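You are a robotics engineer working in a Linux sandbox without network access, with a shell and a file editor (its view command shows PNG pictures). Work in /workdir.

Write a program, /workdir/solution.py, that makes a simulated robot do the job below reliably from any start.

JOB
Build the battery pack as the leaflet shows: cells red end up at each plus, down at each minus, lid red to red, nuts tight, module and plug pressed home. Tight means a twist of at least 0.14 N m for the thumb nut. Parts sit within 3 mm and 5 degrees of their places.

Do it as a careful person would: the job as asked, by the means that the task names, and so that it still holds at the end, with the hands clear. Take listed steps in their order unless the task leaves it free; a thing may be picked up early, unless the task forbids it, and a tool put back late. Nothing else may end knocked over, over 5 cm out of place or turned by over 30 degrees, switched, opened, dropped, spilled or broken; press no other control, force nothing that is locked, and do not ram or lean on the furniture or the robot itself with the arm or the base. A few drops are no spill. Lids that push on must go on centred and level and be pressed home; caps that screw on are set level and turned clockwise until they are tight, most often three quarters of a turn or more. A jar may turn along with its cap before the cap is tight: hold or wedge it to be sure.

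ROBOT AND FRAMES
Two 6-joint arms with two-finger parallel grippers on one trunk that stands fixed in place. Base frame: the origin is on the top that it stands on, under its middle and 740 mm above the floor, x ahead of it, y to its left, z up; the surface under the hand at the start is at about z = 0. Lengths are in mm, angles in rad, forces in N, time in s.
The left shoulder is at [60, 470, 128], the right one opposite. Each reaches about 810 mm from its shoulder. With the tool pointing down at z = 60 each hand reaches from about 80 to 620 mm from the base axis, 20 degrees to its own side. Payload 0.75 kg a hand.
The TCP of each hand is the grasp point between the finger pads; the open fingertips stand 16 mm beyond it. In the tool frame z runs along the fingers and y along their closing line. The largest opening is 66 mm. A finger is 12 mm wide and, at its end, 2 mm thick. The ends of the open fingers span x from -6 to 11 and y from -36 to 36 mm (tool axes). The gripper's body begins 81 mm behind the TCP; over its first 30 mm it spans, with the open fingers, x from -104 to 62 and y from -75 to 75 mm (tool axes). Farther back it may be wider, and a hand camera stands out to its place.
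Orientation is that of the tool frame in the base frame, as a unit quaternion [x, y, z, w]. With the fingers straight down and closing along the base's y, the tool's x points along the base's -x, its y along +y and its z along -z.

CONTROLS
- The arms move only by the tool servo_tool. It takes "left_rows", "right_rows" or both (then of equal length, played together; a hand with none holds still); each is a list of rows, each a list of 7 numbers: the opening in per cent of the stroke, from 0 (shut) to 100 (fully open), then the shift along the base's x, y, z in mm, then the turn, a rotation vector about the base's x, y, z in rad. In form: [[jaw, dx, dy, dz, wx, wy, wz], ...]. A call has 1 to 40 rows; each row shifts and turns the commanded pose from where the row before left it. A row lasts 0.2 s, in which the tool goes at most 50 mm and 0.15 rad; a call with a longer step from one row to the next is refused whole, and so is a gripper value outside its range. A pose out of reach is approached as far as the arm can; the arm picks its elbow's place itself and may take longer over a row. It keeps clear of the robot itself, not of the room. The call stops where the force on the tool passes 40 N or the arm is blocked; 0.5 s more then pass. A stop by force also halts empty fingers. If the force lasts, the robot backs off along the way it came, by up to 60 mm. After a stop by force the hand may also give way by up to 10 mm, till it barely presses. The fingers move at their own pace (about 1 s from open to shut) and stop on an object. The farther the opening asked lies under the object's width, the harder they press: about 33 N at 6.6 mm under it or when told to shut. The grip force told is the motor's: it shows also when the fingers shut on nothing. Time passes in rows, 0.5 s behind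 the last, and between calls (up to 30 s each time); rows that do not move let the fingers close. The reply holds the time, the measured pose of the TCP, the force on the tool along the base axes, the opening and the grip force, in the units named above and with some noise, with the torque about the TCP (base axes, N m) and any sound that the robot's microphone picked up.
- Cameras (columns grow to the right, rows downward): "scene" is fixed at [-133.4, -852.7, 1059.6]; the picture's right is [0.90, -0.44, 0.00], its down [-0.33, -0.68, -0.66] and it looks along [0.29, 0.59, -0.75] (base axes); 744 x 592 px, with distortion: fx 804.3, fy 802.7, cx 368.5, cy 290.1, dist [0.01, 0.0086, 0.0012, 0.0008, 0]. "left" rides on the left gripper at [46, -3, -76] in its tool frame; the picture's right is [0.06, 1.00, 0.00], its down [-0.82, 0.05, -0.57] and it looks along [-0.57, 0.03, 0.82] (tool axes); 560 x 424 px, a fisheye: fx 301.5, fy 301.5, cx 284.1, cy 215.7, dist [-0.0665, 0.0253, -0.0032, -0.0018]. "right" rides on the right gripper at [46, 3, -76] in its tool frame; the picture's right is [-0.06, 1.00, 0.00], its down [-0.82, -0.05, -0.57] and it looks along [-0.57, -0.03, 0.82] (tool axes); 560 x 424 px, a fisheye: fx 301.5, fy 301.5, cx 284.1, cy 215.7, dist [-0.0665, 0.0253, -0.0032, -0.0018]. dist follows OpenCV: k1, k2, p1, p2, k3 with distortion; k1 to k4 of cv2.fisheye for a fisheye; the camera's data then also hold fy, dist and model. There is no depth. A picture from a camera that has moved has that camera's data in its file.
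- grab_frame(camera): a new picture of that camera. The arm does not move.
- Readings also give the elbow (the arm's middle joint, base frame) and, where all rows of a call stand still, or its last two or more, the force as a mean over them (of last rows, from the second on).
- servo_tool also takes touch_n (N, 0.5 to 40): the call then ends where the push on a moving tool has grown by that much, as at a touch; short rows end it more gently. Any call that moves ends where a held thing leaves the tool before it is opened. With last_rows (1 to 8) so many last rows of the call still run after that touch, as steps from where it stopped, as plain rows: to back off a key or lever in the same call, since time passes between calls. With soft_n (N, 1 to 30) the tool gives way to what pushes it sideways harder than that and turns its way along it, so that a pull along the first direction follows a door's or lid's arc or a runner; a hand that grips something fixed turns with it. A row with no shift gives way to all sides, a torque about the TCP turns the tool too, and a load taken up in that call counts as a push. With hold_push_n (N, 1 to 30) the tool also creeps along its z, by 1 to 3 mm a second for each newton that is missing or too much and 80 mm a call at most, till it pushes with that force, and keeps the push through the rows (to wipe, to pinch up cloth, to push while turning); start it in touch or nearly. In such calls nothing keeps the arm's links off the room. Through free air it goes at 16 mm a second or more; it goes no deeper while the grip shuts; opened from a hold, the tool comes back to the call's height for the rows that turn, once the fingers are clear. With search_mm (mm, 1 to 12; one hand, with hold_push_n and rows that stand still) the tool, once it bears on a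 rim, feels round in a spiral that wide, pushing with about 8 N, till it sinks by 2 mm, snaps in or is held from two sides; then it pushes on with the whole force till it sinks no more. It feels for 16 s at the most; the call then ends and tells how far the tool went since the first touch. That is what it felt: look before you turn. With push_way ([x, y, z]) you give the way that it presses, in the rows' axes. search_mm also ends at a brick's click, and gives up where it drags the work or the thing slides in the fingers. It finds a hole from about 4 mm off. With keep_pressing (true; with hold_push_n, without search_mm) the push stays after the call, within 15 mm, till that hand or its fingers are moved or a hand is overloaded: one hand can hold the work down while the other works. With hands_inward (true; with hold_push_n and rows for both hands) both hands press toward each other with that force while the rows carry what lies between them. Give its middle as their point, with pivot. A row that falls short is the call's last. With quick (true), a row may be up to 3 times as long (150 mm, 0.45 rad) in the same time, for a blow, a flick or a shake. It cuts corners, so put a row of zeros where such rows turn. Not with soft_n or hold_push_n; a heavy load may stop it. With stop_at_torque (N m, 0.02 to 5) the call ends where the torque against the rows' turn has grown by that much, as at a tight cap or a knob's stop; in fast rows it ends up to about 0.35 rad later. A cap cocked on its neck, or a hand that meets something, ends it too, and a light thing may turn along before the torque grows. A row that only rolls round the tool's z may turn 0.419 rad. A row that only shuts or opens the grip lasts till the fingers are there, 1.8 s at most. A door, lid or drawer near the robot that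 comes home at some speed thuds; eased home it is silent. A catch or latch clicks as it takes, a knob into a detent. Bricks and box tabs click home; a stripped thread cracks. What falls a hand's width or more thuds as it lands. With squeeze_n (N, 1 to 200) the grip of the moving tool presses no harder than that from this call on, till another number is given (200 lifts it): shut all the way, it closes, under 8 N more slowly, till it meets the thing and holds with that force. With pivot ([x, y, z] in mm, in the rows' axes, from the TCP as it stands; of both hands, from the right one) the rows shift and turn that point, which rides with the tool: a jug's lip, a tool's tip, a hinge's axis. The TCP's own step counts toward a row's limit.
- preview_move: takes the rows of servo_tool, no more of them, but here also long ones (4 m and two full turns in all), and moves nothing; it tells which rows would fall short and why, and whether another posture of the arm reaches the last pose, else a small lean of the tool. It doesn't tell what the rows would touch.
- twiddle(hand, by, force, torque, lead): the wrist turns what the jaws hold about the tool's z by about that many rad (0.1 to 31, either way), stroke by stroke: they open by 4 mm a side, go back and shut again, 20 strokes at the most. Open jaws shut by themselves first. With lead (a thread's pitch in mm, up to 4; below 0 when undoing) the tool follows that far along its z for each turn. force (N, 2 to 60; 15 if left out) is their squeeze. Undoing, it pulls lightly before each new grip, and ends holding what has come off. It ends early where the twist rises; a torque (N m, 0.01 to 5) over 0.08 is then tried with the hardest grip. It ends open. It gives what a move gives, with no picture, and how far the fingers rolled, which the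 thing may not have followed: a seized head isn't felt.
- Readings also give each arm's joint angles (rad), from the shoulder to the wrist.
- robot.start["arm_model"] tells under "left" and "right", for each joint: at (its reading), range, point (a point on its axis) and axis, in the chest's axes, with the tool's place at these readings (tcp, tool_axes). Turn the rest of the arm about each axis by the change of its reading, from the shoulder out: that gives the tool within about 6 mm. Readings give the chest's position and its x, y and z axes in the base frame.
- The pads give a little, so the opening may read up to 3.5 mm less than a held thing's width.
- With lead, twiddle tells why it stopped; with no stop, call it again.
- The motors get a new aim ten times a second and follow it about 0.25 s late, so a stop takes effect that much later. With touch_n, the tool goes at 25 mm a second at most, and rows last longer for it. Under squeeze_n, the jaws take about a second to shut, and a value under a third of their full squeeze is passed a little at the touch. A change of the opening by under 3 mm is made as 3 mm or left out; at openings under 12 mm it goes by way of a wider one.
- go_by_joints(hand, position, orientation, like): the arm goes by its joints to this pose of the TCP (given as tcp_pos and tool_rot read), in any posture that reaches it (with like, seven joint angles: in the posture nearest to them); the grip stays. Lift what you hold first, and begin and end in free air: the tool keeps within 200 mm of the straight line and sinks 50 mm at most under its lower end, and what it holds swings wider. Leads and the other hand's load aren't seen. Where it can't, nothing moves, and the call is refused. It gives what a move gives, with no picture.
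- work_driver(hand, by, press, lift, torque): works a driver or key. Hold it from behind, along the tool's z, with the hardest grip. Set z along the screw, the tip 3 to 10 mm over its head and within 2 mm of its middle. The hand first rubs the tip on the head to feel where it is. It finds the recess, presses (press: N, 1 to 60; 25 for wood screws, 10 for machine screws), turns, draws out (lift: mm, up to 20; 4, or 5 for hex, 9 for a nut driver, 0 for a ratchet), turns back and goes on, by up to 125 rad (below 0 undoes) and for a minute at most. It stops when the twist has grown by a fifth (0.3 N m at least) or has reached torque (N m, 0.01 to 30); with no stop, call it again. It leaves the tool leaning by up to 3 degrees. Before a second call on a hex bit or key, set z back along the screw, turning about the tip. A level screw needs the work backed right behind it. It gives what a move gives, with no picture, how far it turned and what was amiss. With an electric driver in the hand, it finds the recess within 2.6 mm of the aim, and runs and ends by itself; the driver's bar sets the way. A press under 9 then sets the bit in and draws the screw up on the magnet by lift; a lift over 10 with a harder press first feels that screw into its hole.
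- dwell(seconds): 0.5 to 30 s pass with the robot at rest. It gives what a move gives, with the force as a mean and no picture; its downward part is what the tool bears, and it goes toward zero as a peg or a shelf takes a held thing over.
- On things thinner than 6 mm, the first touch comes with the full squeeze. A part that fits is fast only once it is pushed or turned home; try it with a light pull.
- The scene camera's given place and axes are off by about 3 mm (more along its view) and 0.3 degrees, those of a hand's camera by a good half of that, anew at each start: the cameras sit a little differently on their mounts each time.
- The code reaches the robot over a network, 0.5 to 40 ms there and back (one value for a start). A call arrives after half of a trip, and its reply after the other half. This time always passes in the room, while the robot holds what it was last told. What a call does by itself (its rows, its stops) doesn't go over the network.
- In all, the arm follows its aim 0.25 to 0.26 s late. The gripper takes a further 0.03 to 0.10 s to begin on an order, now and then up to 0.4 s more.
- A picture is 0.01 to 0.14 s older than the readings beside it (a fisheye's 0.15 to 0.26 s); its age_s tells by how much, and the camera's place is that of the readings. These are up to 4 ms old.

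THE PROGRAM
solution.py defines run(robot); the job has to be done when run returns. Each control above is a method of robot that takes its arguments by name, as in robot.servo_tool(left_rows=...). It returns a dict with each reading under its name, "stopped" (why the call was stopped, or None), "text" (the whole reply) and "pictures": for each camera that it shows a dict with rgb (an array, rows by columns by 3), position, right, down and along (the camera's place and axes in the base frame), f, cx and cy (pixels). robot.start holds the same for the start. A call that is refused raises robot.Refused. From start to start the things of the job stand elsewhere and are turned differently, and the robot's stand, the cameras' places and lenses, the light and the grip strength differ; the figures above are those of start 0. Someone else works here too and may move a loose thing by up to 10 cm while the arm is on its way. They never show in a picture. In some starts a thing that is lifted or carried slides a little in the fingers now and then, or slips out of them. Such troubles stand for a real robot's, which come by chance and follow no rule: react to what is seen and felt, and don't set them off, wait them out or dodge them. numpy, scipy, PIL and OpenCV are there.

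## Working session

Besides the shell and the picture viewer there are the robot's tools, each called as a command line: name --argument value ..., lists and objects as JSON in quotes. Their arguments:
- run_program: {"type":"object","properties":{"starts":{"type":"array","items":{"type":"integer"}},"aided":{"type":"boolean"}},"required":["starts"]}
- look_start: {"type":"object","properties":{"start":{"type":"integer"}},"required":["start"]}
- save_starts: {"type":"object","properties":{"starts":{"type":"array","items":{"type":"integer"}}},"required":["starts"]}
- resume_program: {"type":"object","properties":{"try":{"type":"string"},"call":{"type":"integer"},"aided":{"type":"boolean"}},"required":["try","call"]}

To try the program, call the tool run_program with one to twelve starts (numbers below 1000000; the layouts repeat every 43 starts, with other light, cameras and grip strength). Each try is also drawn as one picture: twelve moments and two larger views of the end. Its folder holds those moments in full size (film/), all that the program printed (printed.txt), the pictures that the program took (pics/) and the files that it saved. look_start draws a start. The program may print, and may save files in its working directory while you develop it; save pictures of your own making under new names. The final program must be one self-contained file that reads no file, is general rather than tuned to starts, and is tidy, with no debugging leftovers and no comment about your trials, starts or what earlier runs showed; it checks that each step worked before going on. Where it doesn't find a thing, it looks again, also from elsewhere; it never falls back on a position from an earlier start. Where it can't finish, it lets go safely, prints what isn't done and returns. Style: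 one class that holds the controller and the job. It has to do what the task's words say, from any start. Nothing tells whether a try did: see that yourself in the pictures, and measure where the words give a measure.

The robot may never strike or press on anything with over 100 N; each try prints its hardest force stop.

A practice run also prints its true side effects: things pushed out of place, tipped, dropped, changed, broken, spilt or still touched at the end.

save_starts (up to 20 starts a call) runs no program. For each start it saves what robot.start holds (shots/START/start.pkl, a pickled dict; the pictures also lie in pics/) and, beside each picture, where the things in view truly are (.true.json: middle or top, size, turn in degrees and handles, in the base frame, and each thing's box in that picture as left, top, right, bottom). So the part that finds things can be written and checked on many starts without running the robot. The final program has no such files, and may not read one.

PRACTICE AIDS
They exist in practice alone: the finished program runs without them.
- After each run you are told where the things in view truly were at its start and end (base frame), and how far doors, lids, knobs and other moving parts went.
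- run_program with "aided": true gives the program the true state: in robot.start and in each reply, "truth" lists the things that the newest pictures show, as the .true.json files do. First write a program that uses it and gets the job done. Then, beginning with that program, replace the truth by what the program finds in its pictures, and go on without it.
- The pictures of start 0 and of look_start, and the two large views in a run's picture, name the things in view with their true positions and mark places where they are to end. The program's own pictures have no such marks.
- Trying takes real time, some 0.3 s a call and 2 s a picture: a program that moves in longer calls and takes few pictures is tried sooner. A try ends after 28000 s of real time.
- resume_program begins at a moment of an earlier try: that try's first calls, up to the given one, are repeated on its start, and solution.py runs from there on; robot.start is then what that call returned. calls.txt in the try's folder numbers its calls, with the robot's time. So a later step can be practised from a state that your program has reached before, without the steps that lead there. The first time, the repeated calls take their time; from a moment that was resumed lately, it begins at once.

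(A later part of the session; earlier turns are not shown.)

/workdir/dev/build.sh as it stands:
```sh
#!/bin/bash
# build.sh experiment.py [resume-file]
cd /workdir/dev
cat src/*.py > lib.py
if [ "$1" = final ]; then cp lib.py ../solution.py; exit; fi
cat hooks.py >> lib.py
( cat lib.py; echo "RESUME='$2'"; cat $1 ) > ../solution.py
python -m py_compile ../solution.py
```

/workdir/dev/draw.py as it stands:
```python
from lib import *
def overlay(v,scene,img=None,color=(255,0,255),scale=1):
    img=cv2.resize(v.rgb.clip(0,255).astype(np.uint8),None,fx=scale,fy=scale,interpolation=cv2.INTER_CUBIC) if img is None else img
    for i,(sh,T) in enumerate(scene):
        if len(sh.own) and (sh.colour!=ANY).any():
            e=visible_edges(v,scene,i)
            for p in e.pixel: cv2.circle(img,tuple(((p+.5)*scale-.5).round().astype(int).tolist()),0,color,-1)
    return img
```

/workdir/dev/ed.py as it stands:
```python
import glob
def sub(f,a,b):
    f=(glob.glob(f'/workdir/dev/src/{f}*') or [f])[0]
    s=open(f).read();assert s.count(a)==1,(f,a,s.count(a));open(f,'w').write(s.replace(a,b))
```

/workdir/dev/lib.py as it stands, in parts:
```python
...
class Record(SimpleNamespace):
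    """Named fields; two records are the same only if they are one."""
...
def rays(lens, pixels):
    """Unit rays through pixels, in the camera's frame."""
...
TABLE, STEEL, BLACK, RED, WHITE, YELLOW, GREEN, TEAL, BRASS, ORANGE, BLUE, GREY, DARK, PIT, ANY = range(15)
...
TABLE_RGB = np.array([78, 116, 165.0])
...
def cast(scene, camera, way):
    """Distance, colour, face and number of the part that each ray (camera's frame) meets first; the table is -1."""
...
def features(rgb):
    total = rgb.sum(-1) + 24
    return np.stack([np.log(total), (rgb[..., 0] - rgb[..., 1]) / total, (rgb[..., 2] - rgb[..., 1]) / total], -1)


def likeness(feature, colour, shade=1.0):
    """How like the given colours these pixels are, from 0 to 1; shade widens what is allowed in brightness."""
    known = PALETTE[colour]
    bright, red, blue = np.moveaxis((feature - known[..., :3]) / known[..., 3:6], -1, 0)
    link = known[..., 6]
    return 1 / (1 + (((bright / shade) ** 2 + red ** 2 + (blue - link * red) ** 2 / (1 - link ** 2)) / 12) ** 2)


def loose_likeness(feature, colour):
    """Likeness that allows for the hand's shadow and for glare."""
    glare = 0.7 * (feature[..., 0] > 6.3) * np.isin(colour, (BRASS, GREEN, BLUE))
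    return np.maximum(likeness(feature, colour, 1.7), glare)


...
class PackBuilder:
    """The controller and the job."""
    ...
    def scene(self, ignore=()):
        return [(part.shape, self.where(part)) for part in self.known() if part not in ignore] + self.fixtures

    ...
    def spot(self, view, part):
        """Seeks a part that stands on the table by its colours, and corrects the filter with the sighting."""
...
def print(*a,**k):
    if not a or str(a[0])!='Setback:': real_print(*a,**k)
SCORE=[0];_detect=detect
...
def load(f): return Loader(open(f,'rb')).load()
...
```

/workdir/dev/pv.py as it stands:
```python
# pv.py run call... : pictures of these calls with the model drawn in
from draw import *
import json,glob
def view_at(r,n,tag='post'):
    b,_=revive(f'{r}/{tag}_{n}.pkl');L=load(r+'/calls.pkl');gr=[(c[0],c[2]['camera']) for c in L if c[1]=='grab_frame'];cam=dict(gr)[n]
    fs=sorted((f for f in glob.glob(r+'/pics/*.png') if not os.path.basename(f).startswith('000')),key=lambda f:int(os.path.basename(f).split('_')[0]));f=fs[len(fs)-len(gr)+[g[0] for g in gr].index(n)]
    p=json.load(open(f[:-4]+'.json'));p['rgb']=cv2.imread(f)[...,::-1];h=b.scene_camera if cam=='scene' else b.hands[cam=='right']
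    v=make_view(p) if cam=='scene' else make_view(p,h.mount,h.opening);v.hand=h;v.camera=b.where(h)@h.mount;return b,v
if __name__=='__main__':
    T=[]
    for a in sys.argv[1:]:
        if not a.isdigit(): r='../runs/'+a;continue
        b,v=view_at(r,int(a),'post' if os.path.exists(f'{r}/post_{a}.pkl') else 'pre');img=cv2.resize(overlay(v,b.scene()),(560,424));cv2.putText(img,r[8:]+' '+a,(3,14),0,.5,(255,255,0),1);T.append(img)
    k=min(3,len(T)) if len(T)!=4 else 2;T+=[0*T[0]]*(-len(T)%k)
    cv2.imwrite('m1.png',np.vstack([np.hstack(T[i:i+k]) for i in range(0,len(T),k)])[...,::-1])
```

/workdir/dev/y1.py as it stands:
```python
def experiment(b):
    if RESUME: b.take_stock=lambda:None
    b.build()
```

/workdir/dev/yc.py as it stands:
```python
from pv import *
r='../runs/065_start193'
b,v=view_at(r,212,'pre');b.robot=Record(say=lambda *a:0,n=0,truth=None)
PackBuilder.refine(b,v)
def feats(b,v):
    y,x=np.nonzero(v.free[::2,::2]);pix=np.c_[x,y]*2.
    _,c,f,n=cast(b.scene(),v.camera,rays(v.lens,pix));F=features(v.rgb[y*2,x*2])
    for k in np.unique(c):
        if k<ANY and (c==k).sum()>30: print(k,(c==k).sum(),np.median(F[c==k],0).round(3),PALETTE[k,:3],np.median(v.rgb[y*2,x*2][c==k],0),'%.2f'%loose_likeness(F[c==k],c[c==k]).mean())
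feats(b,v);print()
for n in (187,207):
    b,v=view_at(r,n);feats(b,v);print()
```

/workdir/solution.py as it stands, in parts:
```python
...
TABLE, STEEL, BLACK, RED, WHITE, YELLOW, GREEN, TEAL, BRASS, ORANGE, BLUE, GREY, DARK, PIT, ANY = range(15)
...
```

```bash
cd /workdir/dev; export OMP_NUM_THREADS=1; sed -n 1,291p src/70_skills.py; cat > ye.py <<'E'
import cv2,numpy as np,glob,os
G=[]
for f in glob.glob('../shots/*/pics/*.png')+glob.glob('../runs/06[45]*/pics/000*.png'):
    rgb=cv2.imread(f)
    if rgb is None: continue
    rgb=rgb[::2,::2,::-1].reshape(-1,3).astype(int);r,g,b=rgb.T
    tab=rgb[(b>1.35*r)&(g>1.12*r)&(b>1.15*g)&(b>60)]
    if len(tab)>100: G.append((*np.median(tab,0),f))
G.sort(key=lambda g:g[1]);print(len(G));[print(g) for g in G[:5]+G[-10:]]
E
python ye.py
```

```text
    # ------------------------------------------------------------ taking and putting

    def holds(self, hand, width):
        return -4.5 < hand.opening - width < 2

    def watch(self, hand):
        """Looks at the held part, which may have slid in the fingers; a longer slide must fit the picture better."""
        part, view = hand.held, self.picture(hand)
        if not self.holds(hand, hand.leg.grasp.width):
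            raise Setback(f"the {part.kind} has slipped out of the fingers")
        before, fits = self.snapshot(), []
        for slide, doubt in ((0.15, 0), (1.5, 0.08), (2.5, 0.09), (5, 0.1), (12, 0.14)):
            self.restore(before)
            spread = adjoint(inverse(part.local)) @ np.diag([1, 0.05, 1, 0.002, 0.025, 0.002]) * slide
            spread[5] *= part.kind not in ("cell", "nut")
            self.covariance[part.slot, part.slot] += spread @ spread.T
            self.refine(view)
            if self.seen(view, part):
                fits.append((part.match - doubt, self.snapshot()))
                if part.match > 0.85 * hand.match:
                    break
        self.restore(max(fits, key=lambda fit: fit[0])[1] if fits else before)
        if not fits:
            raise Setback(f"the {part.kind} sits askew in the fingers")
        hand.match, view.camera = part.match, self.where(hand) @ hand.mount
        return view

    def centre(self, hand, point, place, within):
        """Nudges a point of the tool till it is this near to a place along the table; gives the distance left."""
        for leeway in (1, 1, 1, 1.2, 1.4, 1.7, 2, 2.3):
            miss = (apply(self.where(hand), point) - place) / leeway
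            if length(miss[:2]) < within and abs(miss[2]) < 1.5 or length(hand.force) > 18:
                break
            self.nudge(hand, point, place)
        return length(apply(self.where(hand), point) - place)

    def grip(self, hand, part, grasp, equal):
        """Comes down on a part with open fingers, looking on the way, and shuts them."""
        def tool(height=0.0):
            return raised(self.where(part) @ equal @ grasp.tool, height)

        self.set_jaw(hand, grasp.opening)
        heights = (55, 45, 35)
        self.travel(hand, tool(heights[np.argmax(self.room(hand, np.array([*map(tool, heights)])) > 0)]))
        self.confirm(self.look(hand), part)
        self.glide(hand, tool(25))
        self.confirm(self.look(hand), part)
        self.glide(hand, tool(8))
        self.nudge(hand, 10 * Z, apply(tool(), 10 * Z))
        if self.centre(hand, 10 * Z, apply(tool(), 10 * Z), 1.5) > 5:
            raise Setback(f"the fingers don't get round the {part.kind}")
        self.set_jaw(hand, 0)
        if not self.holds(hand, grasp.width):
            self.set_jaw(hand, grasp.opening)
            self.lose(part)
            raise Setback(f"the fingers missed the {part.kind}")

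    def take(self, leg):
        hand, part = leg.hand, leg.part
        hand.leg, part.turned = leg, 0.0
        part.tried.append((hand, leg.grasp))
        self.grip(hand, part, leg.grasp, leg.first)
        lift, local = 75 if part.parent else 40, inverse(self.where(hand)) @ self.where(part) @ leg.first
        local[1, 3] -= apply(local, apply(leg.grasp.tool, 0 * Z))[1]
        self.assign(part, hand, self.where(hand) @ local, (0.7, 0.02, 0.7, 0.02))
        hand.held, hand.match = part, 0.8
        self.rise(hand, lift)
        self.watch(hand)

    def target(self, leg, height=0.0, aside=0 * X):
        return pose(aside + height * Z) @ self.where(leg.seat.parent) @ leg.seat.local @ leg.last

    def misfit(self, leg):
        """How far the part's corners are from where they belong: along the table, and in height."""
        corners = corners_of(leg.part.shape)
        miss = apply(self.where(leg.part), corners) - apply(self.target(leg), corners)
        return length(miss[:, :2].mean(0)), abs(miss[:, 2]).max()

    def look_at_seat(self, leg):
        for bearer in self.lineage(leg.seat.parent)[:1]:
            self.loosen(bearer, 0.5, 0.005)
        self.confirm(self.watch(leg.hand), leg.seat.parent)

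    def put(self, leg):
        """Lines the held part up over its seat and lowers it; where it catches, it is tried again a little aside."""
        hand, part, seat = leg.hand, leg.part, leg.seat
        hand.leg, fit = leg, seat.parent and dict(nut=self.thread, module=self.press, plug=self.press).get(part.kind)
        sides = (30, -30) if seat.parent and part.shape.radius > 60 else (0,)
        hovers = np.array([self.target(leg, seat.hover) @ pose(side * Y) @ inverse(part.local) for side in sides])
        self.travel(hand, hovers[self.room(hand, hovers).argmax()])
        self.look_at_seat(leg)
        tip = -CELL_HALF * self.target(leg)[2, :3] * (part.kind == "cell" and bool(seat.parent))
        if tip.any():
            self.centre(hand, apply(part.local, tip), apply(self.target(leg, seat.hover - 2), tip), 1.5)
        for ahead, across in np.multiply(ASIDE if seat.parent else ASIDE[:1], 0.2 if fit else 1):
            self.glide(hand, self.target(leg, seat.entry + 9) @ inverse(part.local))
            self.look_at_seat(leg)
            way = unit(np.cross(self.where(hand)[:3, 1], Z))
            aside = ahead * way + across * np.cross(Z, way)
            if seat.parent:
                self.glide(hand, self.target(leg, seat.entry + 5, aside) @ inverse(part.local), 20)
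                self.centre(hand, apply(part.local, tip), apply(self.target(leg, seat.entry + 3, aside), tip), 0.8)
            if fit(leg, aside) if fit else self.lower(leg, tip, aside):
                return
        self.glide(hand, self.target(leg, seat.hover) @ inverse(part.local))
        self.put_aside(hand)
        raise Setback(f"the {part.kind} doesn't go into its place")

    def lower(self, leg, tip, aside):
        """Lowers the held part's tip in stages, each with a second, harder push if need be; tells if it has arrived."""
        hand, point = leg.hand, apply(leg.part.local, tip)
        for height in np.linspace(leg.seat.entry + 3, -2, 2 + int(leg.seat.entry / 8))[1:]:
            place, aside = apply(self.target(leg, height, aside), tip), 0 * X
            for _ in range(2):
                self.nudge(hand, point, place, free=False)
                if (apply(self.where(hand), point) - place)[2] < 3 - min(height, 0):
                    break
            else:
                if leg.seat.parent and height > 0:
                    return False
        if leg.seat.parent:
            self.look_at_seat(leg)
        return self.misfit(leg)[1] < (5.5 if leg.seat.parent else 7)

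    def push(self, hand, point, force):
        self.send(hand, np.linspace(hand.command, self.pushing(hand, hand.joints, point, force), 4)[[1, 2, 3, 3, 3]])

    def touch_down(self, leg, aside):
        """Brings the held part onto its seat's rim in short steps, in which the joints' play can't lead it astray."""
        hand, point = leg.hand, leg.part.local[:3, 3]
        self.centre(hand, point, self.target(leg, leg.seat.entry + 1, aside)[:3, 3], 0.6)
        self.nudge(hand, point, self.target(leg, leg.seat.entry - 1.5, aside)[:3, 3], free=False)
        self.push(hand, point, 7)
        self.look_at_seat(leg)

    def thread(self, leg, aside):
        """Sets the held nut on its stud and, if the thread has caught it, starts it; tells if it has.

        The thread draws the nut onto its axis. A picture tells little of depth, so the nut is taken to be where its
        line of sight meets the stud's height. One that looks off the axis is tried with a light pull.
        """
        self.touch_down(leg, aside)
        hand, nut = leg.hand, self.where(leg.part)
        miss, sight = (nut - self.target(leg))[:3, 3], (nut - self.where(hand) @ hand.mount)[:3, 3]
        if length(miss - sight * miss[2] / sight[2]) > 1.7 or abs(miss[2]) > 3 or length(nut[:2, 2]) > 0.08:
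            seated = hand.command
            self.rise(hand, 9, free=False)
            if hand.force[2] > -5.5:
                return False
            self.send(hand, np.linspace(hand.command, seated, 5)[[1, 2, 3, 4, 4]])
            nut = self.where(leg.part)
        turned = self.joints_for(hand, nut @ spin(Z, -FIRST_TURN) @ inverse(leg.part.local))
        leg.part.turned = FIRST_TURN
        self.send(hand, hand.command + np.outer(ramp(FIRST_TURN, 1), turned - hand.joints))
        return True

    def press(self, leg, aside):
        """Sets the held part into its socket's mouth and pushes ever harder till it snaps; tells if it is home."""
        hand, point, snaps = leg.hand, leg.part.local[:3, 3], self.snaps
        self.touch_down(leg, aside)
        if self.snaps == snaps and self.misfit(leg)[0] > 1.4:
            return False
        start = self.where(leg.part)
        for force in (15, 20, 25, 30, 36, 42):
            if self.snaps == snaps and hand.force[2] < 28 and length((self.where(leg.part) - start)[:2, 3]) < 3.6:
                self.push(hand, point, force)
        self.push(hand, point, 15)
        self.push(hand, point, 0)
        if self.snaps == snaps:
            self.look_at_seat(leg)
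        return self.snaps > snaps or self.misfit(leg)[1] < 1.5

    def let_go(self, leg):
        hand, part, seat = leg.hand, leg.part, leg.seat
        where = self.where(seat.parent) @ seat.local
        if seat.parent is None:
            now = self.where(part) @ inverse(leg.last)
            where = pose((*now[:2, 3], where[2, 3]), turn(untwist(now @ inverse(where))[5] * Z) @ where[:3, :3])
        self.assign(part, seat.parent, where, (0.8, 0.01, 1.5, 0.02) if seat.parent else (2, 0.05, 0.05, 0.001), seat)
        hand.held, part.tried = None, []
        self.set_jaw(hand, leg.grasp.opening)

    def release(self, leg):
        """Eases the arm, opens the fingers, draws back and sees whether the part stays in its seat."""
        hand = leg.hand
        if not leg.part.turned:
            self.nudge(hand, 10 * Z, apply(self.where(hand), 10 * Z), free=False)
        self.let_go(leg)
        self.rise(hand, 40)
        self.confirm(self.look(hand), leg.part)

    # ------------------------------------------------------------ tightening

    def over_nut(self, hand, nut, roll, height=0.0):
        """The posture in which a hand turns a nut, with its last joint at this angle."""
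        return np.r_[self.joints_for(hand, raised(self.where(nut) @ TURNING_GRASP.tool, height))[:5], roll]

    def turning_room(self, nut):
        """A hand, and the ends of a long stretch of its last joint over which it keeps clear while it turns a nut."""
        costs = self.grasp_costs(nut, [self.where(nut)], [TURNING_GRASP])[0].ravel()
        rolls, balls = np.arange(-2.6, 2.61, 0.2), hand_balls(TURNING_GRASP.opening)
        body = balls[balls[:, 2] < -20]
        for hand in [self.hands[i] for i in costs.argsort() if np.isfinite(costs[i])]:
            postures = np.array([self.over_nut(hand, nut, roll) for roll in rolls])
            centres = np.array([apply(self.tool_at(hand, joints), body[:, :3]) for joints in postures])
            gap = self.clearance(None, centres, body[:, 3], [nut]) * ~self.barred(hand, postures)
            for margin in (20, 15, 10, 5):
                stretches = np.flatnonzero(np.diff(np.r_[False, gap > margin, False])).reshape(-1, 2) - [0, 1]
                low, high = max(rolls[stretches], key=np.ptp, default=(0, 0))
                if high - low > 1.3:
                    return hand, low, high
        raise Setback("no room to turn a nut")

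    def roll(self, hand, joints, angle, pace, push):
        """Turns the last joint on from this posture while pushing down; gives the twist that the wrist then bears."""
        aim, count = self.pushing(hand, np.r_[joints[:5], hand.joints[5]], 0 * Z, push), int(np.ceil(angle / pace))
        aim[5] = hand.command[5]
        self.send(hand, aim + np.outer(np.arange(count + 3).clip(0, count) * angle / count, LAST_JOINT))
        return -hand.torque @ self.where(hand)[:3, 2]

    def regrip(self, hand, nut, roll):
        """Opens the fingers, turns the hand back above the nut, comes down on it and shuts the fingers again."""
        self.set_jaw(hand, TURNING_GRASP.opening)
        self.drive(hand, [self.over_nut(hand, nut, angle, 15) for angle in (hand.joints[5], roll)], 400)
        self.loosen(self.cradle, 1, 0.01)
        self.loosen(nut, 0.05, 0, 0.5)
        self.confirm(self.look(hand), nut)
        self.drive(hand, [self.over_nut(hand, nut, roll, 4)], 60)
        self.centre(hand, 10 * Z, apply(self.where(nut) @ TURNING_GRASP.tool, 10 * Z), 1.0)
        self.set_jaw(hand, 0)
        if not self.holds(hand, TURNING_GRASP.width):
            raise Setback("the fingers missed the nut")

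    def pull(self, hand, nut, high, idle):
        """Turns on in short steps till the twist is ample or the fingers slip; gives the greatest twist beyond idle."""
        posture, width, twists = hand.joints, hand.opening, np.zeros(1)
        for _ in np.arange(posture[5], high, 0.2):
            twists = np.r_[twists, self.roll(hand, posture, 0.2, 0.1, 3) - idle]
            nut.turned += 0.2
            if hand.opening < width - 1.2 or max(twists) > AMPLE or sum(twists > SNUG) > 3:
                break
        return max(twists)

    def tighten(self, nut):
        """Runs a nut down in long strokes, feels for its seat in short ones, and pulls it tight with fresh grips."""
        (hand, low, high), idle, pulls = self.turning_room(nut), [0.06], np.zeros(0)
        self.set_jaw(hand, TURNING_GRASP.opening)
        self.travel(hand, self.tool_at(hand, self.over_nut(hand, nut, low, 35)))
        self.confirm(self.look(hand), nut)
        while sum(pulls > TIGHT) < 2 and sum(pulls > SNUG) < 6:
            if nut.turned > 2 * RUN_DOWN or len(pulls) > 15:
                raise Impasse("a thumb nut doesn't get tight")
            self.regrip(hand, nut, self.random.uniform(low, low + 0.4))
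            if nut.turned < RUN_DOWN - 0.5:
                angle = min(high - hand.joints[5], RUN_DOWN - nut.turned)
                idle.append(self.roll(hand, hand.joints, angle, 0.3, 3))
                nut.turned += angle
            else:
                pulls = np.r_[pulls, self.pull(hand, nut, high, min(np.median(idle), 0.08))]
        self.set_jaw(hand, TURNING_GRASP.opening)
        self.rise(hand, 35)
        self.confirm(self.look(hand), nut)
        if max(pulls) < TIGHT:
            raise Setback("the fingers slip before the nut is tight")

    # ------------------------------------------------------------ the job

    def choose(self, step):
        """The easiest next leg for a step, among the loose parts of its kind that point the right way best."""
        loose = [part for part in self.known(step.kind) if all(part.seat is not other.seat for other in self.steps)]
        loose = [part for part in loose if part.parent in self.hands] or loose
        upright = [round(self.where(part)[2, 2] * step.seat.local[2, 2]) for part in loose]
        loose = [part for part, value in zip(loose, upright) if value == max(upright)]
        for part in (self.cradle, *[self.lineage(part)[0] for part in loose]):
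            if part.rough and part.parent is None:
                self.inspect(part)
                return None
        leg = min((self.plan(part, step.seat, relays=False) for part in loose), key=lambda leg: leg.cost)
        if leg.cost > 2.5:
            leg = min((self.plan(part, step.seat) for part in loose), key=lambda leg: leg.cost)
        if np.isinf(leg.cost):
            raise Setback(f"no way to bring the {step.kind} to its place")
        return leg

    def seated(self, step):
        return next((part for part in self.parts if part.seat is step.seat), None)

    def undone(self):
        return [step for step in self.steps if step.tight is False or not self.seated(step)]

183
(np.float64(63.0), np.float64(83.0), np.float64(106.0), '../shots/15/pics/000_right.png')
(np.float64(65.0), np.float64(90.0), np.float64(123.0), '../shots/9/pics/000_left.png')
(np.float64(72.0), np.float64(93.0), np.float64(110.0), '../shots/44/pics/000_scene.png')
(np.float64(68.0), np.float64(95.0), np.float64(122.0), '../shots/14/pics/000_scene.png')
(np.float64(74.0), np.float64(96.0), np.float64(123.0), '../runs/064_start194/pics/000_scene.png')
(np.float64(122.0), np.float64(164.0), np.float64(204.0), '../runs/064_start195/pics/000_scene.png')
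(np.float64(122.0), np.float64(164.0), np.float64(204.0), '../runs/065_start195/pics/000_scene.png')
(np.float64(119.0), np.float64(168.0), np.float64(216.0), '../shots/38/pics/000_right.png')
(np.float64(123.0), np.float64(168.0), np.float64(208.0), '../runs/064_start195/pics/000_right.png')
(np.float64(123.0), np.float64(168.0), np.float64(208.0), '../runs/065_start195/pics/000_right.png')
(np.float64(132.0), np.float64(170.0), np.float64(203.0), '../shots/46/pics/000_right.png')
(np.float64(126.0), np.float64(171.0), np.float64(222.0), '../shots/13/pics/000_left.png')
(np.float64(131.0), np.float64(178.0), np.float64(234.0), '../runs/064_start193/pics/000_left.png')
(np.float64(131.0), np.float64(178.0), np.float64(234.0), '../runs/065_start193/pics/000_left.png')
(np.float64(143.0), np.float64(196.0), np.float64(244.0), '../shots/38/pics/000_left.png')
```

```bash
cd /workdir/dev; export OMP_NUM_THREADS=1; cat > p1.py <<'E'
from ed import sub
sub('30','''def make_view(picture, mount=None, opening=0.0):
    """A picture with its colours balanced on the table, and the part of it that the fingers leave free."""
    rgb, lens''','''def balanced(rgb, free):
    """Colours balanced on the table; where over-exposure cuts off yellow's red or the table's blue, it is restored."""
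    few, cut = rgb[::4, ::4][free[::4, ::4]], rgb > 249
    red, green, blue = few.T
    table = few[(blue > 1.35 * red) & (green > 1.12 * red) & (blue > np.clip(1.15 * green, 60, 249))]
    clear = table[table[:, 2] <= 249]
    if len(clear) > 100:
        tint = np.median(clear, axis=0) / np.median(clear[:, 1])
        rgb = rgb * (TABLE_RGB / tint / np.median(table[:, 1])).astype(np.float32)
    red, green, blue = np.moveaxis(rgb, -1, 0)
    np.maximum(red, 1.11 * green, out=red, where=cut[..., 0] & (blue < 0.65 * green))
    np.maximum(blue, 1.42 * green, out=blue, where=cut[..., 2] & (red < 0.78 * green))
    return rgb


def make_view(picture, mount=None, opening=0.0):
    """A picture in balanced colours, and the part of it that the fingers leave free."""
    rgb, lens''')
sub('30','''    few = rgb[::4, ::4][free[::4, ::4]]
    red, green, blue = few.T
    table = few[(blue > 1.35 * red) & (green > 1.12 * red) & (blue > 1.15 * green) & (blue > 60)]
    gain = TABLE_RGB / np.median(table, axis=0) if len(table) > 100 else np.ones(3)
    return Record(rgb=cv2.GaussianBlur(rgb * gain.astype(np.float32), (0, 0), 0.6), lens=lens, free=free,
''','''    return Record(rgb=cv2.GaussianBlur(balanced(rgb, free), (0, 0), 0.6), lens=lens, free=free,
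''')
sub('70','for _ in range(90)','for _ in range(150)')
E
python p1.py; ./build.sh y1.py; python yc.py
cat > yf.py <<'E'
import pv
from pv import *
r='../runs/065_start193';L=load(r+'/calls.pkl');gr=[c[0] for c in L if c[1]=='grab_frame' and c[2]['camera']=='left']
import lib
real=cv2.imread
def feats(b,v,acc):
    y,x=np.nonzero(v.free[::3,::3]);pix=np.c_[x,y]*3.
    _,c,f,n=cast(b.scene(),v.camera,rays(v.lens,pix));F=features(v.rgb[y*3,x*3])
    for k in np.unique(c):
        if k<ANY and (c==k).sum()>25: acc.setdefault(k,[]).append([loose_likeness(F[c==k],c[c==k]).mean(),likeness(F[c==k],k).mean()])
for g in (1,1.12,1.25):
    cv2.imread=lambda f:(real(f)*float(g)).clip(0,255).astype(np.uint8);acc={}
    for n in gr[::3]:
        if os.path.exists(f'{r}/post_{n}.pkl'): feats(*view_at(r,n),acc)
    print(g,{int(k):(len(a),*np.mean(a,0).round(2).tolist(),float(np.min(a,0)[0].round(2))) for k,a in sorted(acc.items())})
    S=[]
    for n in (187,191,195,199,203):
        b,v=view_at(r,n);b.robot=Record(say=lambda *a:0,n=0,truth=None);PackBuilder.spot(b,v,b.parts[8]);S.append(round(float(SCORE[0]),2))
    print(S)
E
python yf.py
```

```text
0 22388 [ 5.95 -0.1   0.13] [ 5.76 -0.09  0.12] [ 78.01 116.47 165.63] 0.95
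1 359 [ 5.64 -0.05  0.04] [ 5.92 -0.04  0.05] [71.92 86.14 99.5 ] 0.86
2 37 [ 4.88 -0.05  0.05] [ 5.18 -0.03  0.04] [29.67 36.15 42.29] 0.92
3 167 [5.43 0.12 0.07] [5.62 0.25 0.02] [67.93 53.25 58.1 ] 0.55
4 57 [ 6.18 -0.03  0.03] [ 6.2  -0.03  0.03] [139.54 153.28 166.06] 0.98
5 2030 [ 5.97  0.04 -0.22] [ 5.86  0.04 -0.2 ] [163.17 147.2   59.61] 0.98
11 1508 [ 6.1  -0.04  0.04] [ 5.94 -0.04  0.04] [122.72 141.12 157.75] 0.98
12 308 [ 5.29 -0.04  0.04] [ 5.27 -0.03  0.04] [49.92 58.29 65.86] 0.99

0 28416 [ 5.94 -0.1   0.13] [ 5.76 -0.09  0.12] [ 78.73 117.07 161.32] 0.90
1 1185 [ 5.55 -0.05  0.04] [ 5.92 -0.04  0.05] [63.94 77.24 92.43] 0.85
2 389 [ 4.66 -0.05  0.04] [ 5.18 -0.03  0.04] [22.31 27.31 32.25] 0.78
3 253 [5.53 0.16 0.02] [5.62 0.25 0.02] [97.41 56.91 64.78] 0.77
4 134 [ 6.08 -0.03  0.03] [ 6.2  -0.03  0.03] [126.1  137.01 148.1 ] 0.93
6 47 [ 5.12 -0.23 -0.09] [ 5.05 -0.21 -0.08] [27.32 65.2  50.38] 0.94
7 795 [ 5.18 -0.31  0.04] [ 5.47 -0.21  0.04] [12.18 65.67 73.74] 0.91
8 47 [ 5.57 -0.01 -0.12] [ 5.6   0.03 -0.16] [89.17 91.2  60.15] 0.71
11 421 [ 6.1  -0.03  0.03] [ 5.94 -0.04  0.04] [127.17 140.83 152.04] 0.97
12 121 [ 5.44 -0.04  0.04] [ 5.27 -0.03  0.04] [59.23 68.96 77.35] 0.98

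0 28690 [ 5.96 -0.1   0.12] [ 5.76 -0.09  0.12] [ 80.22 118.08 160.67] 0.75
1 1095 [ 5.65 -0.05  0.04] [ 5.92 -0.04  0.05] [ 72.5   86.16 102.5 ] 0.90
2 352 [ 4.54 -0.05  0.05] [ 5.18 -0.03  0.04] [18.85 23.26 27.82] 0.77
5 1382 [ 6.02  0.04 -0.2 ] [ 5.86  0.04 -0.2 ] [168.61 152.41  66.66] 0.98
7 488 [ 5.21 -0.32  0.05] [ 5.47 -0.21  0.04] [ 9.85 68.47 77.72] 0.89
11 342 [ 6.12 -0.04  0.04] [ 5.94 -0.04  0.04] [126.58 143.48 160.24] 0.98
12 76 [ 5.32 -0.04  0.04] [ 5.27 -0.03  0.04] [51.96 60.64 67.98] 0.97
13 31 [ 4.6  -0.22  0.04] [ 4.23 -0.03  0.04] [ 9.1  31.41 34.58] 0.02

1 {0: (52, 0.94, 0.92, 0.67), 1: (50, 0.91, 0.89, 0.53), 2: (47, 0.76, 0.72, 0.36), 3: (45, 0.82, 0.75, 0.52), 4: (38, 0.93, 0.89, 0.8), 5: (20, 0.73, 0.72, 0.13), 6: (32, 0.9, 0.85, 0.57), 7: (36, 0.84, 0.8, 0.51), 8: (32, 0.81, 0.75, 0.64), 9: (6, 0.86, 0.81, 0.66), 10: (9, 0.89, 0.8, 0.84), 11: (26, 0.95, 0.91, 0.83), 12: (34, 0.97, 0.94, 0.75), 13: (37, 0.59, 0.57, 0.05)}
[1.0, 1.0, 0.98, 0.96, 0.99]
1.12 {0: (52, 0.94, 0.92, 0.6), 1: (50, 0.91, 0.89, 0.53), 2: (47, 0.76, 0.71, 0.23), 3: (45, 0.81, 0.75, 0.52), 4: (38, 0.93, 0.89, 0.8), 5: (20, 0.7, 0.69, 0.13), 6: (32, 0.89, 0.84, 0.53), 7: (36, 0.81, 0.78, 0.49), 8: (32, 0.8, 0.75, 0.64), 9: (6, 0.82, 0.76, 0.54), 10: (9, 0.89, 0.79, 0.85), 11: (26, 0.94, 0.91, 0.82), 12: (34, 0.96, 0.94, 0.76), 13: (37, 0.58, 0.56, 0.04)}
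[1.0, 1.0, 0.99, 0.97, 0.98]
1.25 {0: (52, 0.92, 0.89, 0.62), 1: (50, 0.89, 0.88, 0.51), 2: (47, 0.74, 0.7, 0.14), 3: (45, 0.79, 0.74, 0.5), 4: (38, 0.93, 0.9, 0.76), 5: (20, 0.64, 0.63, 0.12), 6: (32, 0.88, 0.82, 0.43), 7: (36, 0.77, 0.74, 0.5), 8: (32, 0.79, 0.74, 0.61), 9: (6, 0.76, 0.74, 0.43), 10: (9, 0.85, 0.78, 0.74), 11: (26, 0.93, 0.89, 0.76), 12: (34, 0.96, 0.93, 0.76), 13: (37, 0.56, 0.54, 0.03)}
[1.0, 1.0, 1.0, 0.99, 0.99]
```

```bash
cd /workdir/dev; export OMP_NUM_THREADS=1; cat > yg.py <<'E'
from pv import *
r='../runs/065_start193';L=load(r+'/calls.pkl');gr=[c[0] for c in L if c[1]=='grab_frame' and c[2]['camera']=='left']
for n in gr:
    if not os.path.exists(f'{r}/post_{n}.pkl'): continue
    b,v=view_at(r,n)
    y,x=np.nonzero(v.free[::3,::3]);pix=np.c_[x,y]*3.
    _,c,f,_=cast(b.scene(),v.camera,rays(v.lens,pix));F=features(v.rgb[y*3,x*3]);k=YELLOW
    if (c==k).sum()>25 and loose_likeness(F[c==k],c[c==k]).mean()<0.75: print(n,(c==k).sum(),np.median(F[c==k],0),'%.2f'%loose_likeness(F[c==k],c[c==k]).mean(),b.parts[8].match)
E
python yg.py; ./build.sh final; cp ../solution.py final_v3.txt; awk 'length>120' ../solution.py | head; wc ../solution.py
```

```text
13 186 [ 5.9   0.01 -0.14] 0.67 0.8341232227488151
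82 49 [ 5.6  -0.02 -0.11] 0.58 0.8135593220338984
84 33 [ 5.63  0.02 -0.19] 0.75 1.0
89 43 [ 5.62  0.02 -0.13] 0.72 0.9117647058823529
95 35 [ 5.   -0.03  0.03] 0.13 0.0
109 34 [ 5.1   0.01 -0.17] 0.71 0.4444444444444444
462 27 [ 5.4  -0.01 -0.02] 0.23 0.0
464 32 [ 5.35 -0.   -0.03] 0.28 0.0
470 35 [ 5.66 -0.02  0.01] 0.19 1.0
474 103 [ 5.66  0.01 -0.07] 0.58 0.9024390243902439
478 99 [ 5.92  0.   -0.09] 0.62 0.970873786407767
496 116 [ 5.88  0.01 -0.12] 0.71 0.9238095238095239
519 123 [ 5.89  0.01 -0.12] 0.72 0.9745762711864406
584 174 [ 5.91  0.01 -0.14] 0.74 0.9310344827586207
651 43 [ 5.88 -0.02 -0.03] 0.33 0.9642857142857143
653 68 [ 5.89  0.   -0.08] 0.63 0.6880733944954128
659 77 [ 5.88  0.01 -0.08] 0.67 0.6039603960396039
663 90 [ 5.69 -0.   -0.07] 0.56 0.88
667 119 [ 5.88 -0.02 -0.09] 0.51 0.9617021276595744
773 41 [ 5.85 -0.   -0.08] 0.63 0.96875
914 137 [ 5.64  0.   -0.08] 0.63 0.9642857142857143
916 202 [ 5.57  0.   -0.11] 0.70 0.9419354838709677
925 241 [ 5.58  0.01 -0.11] 0.75 0.975
927 193 [ 5.59  0.01 -0.1 ] 0.74 0.9367088607594937
942 143 [ 5.62  0.   -0.09] 0.66 0.9352941176470588
945 46 [ 5.71 -0.01 -0.02] 0.35 0.4166666666666667
  2041  13036 108167 ../solution.py
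```

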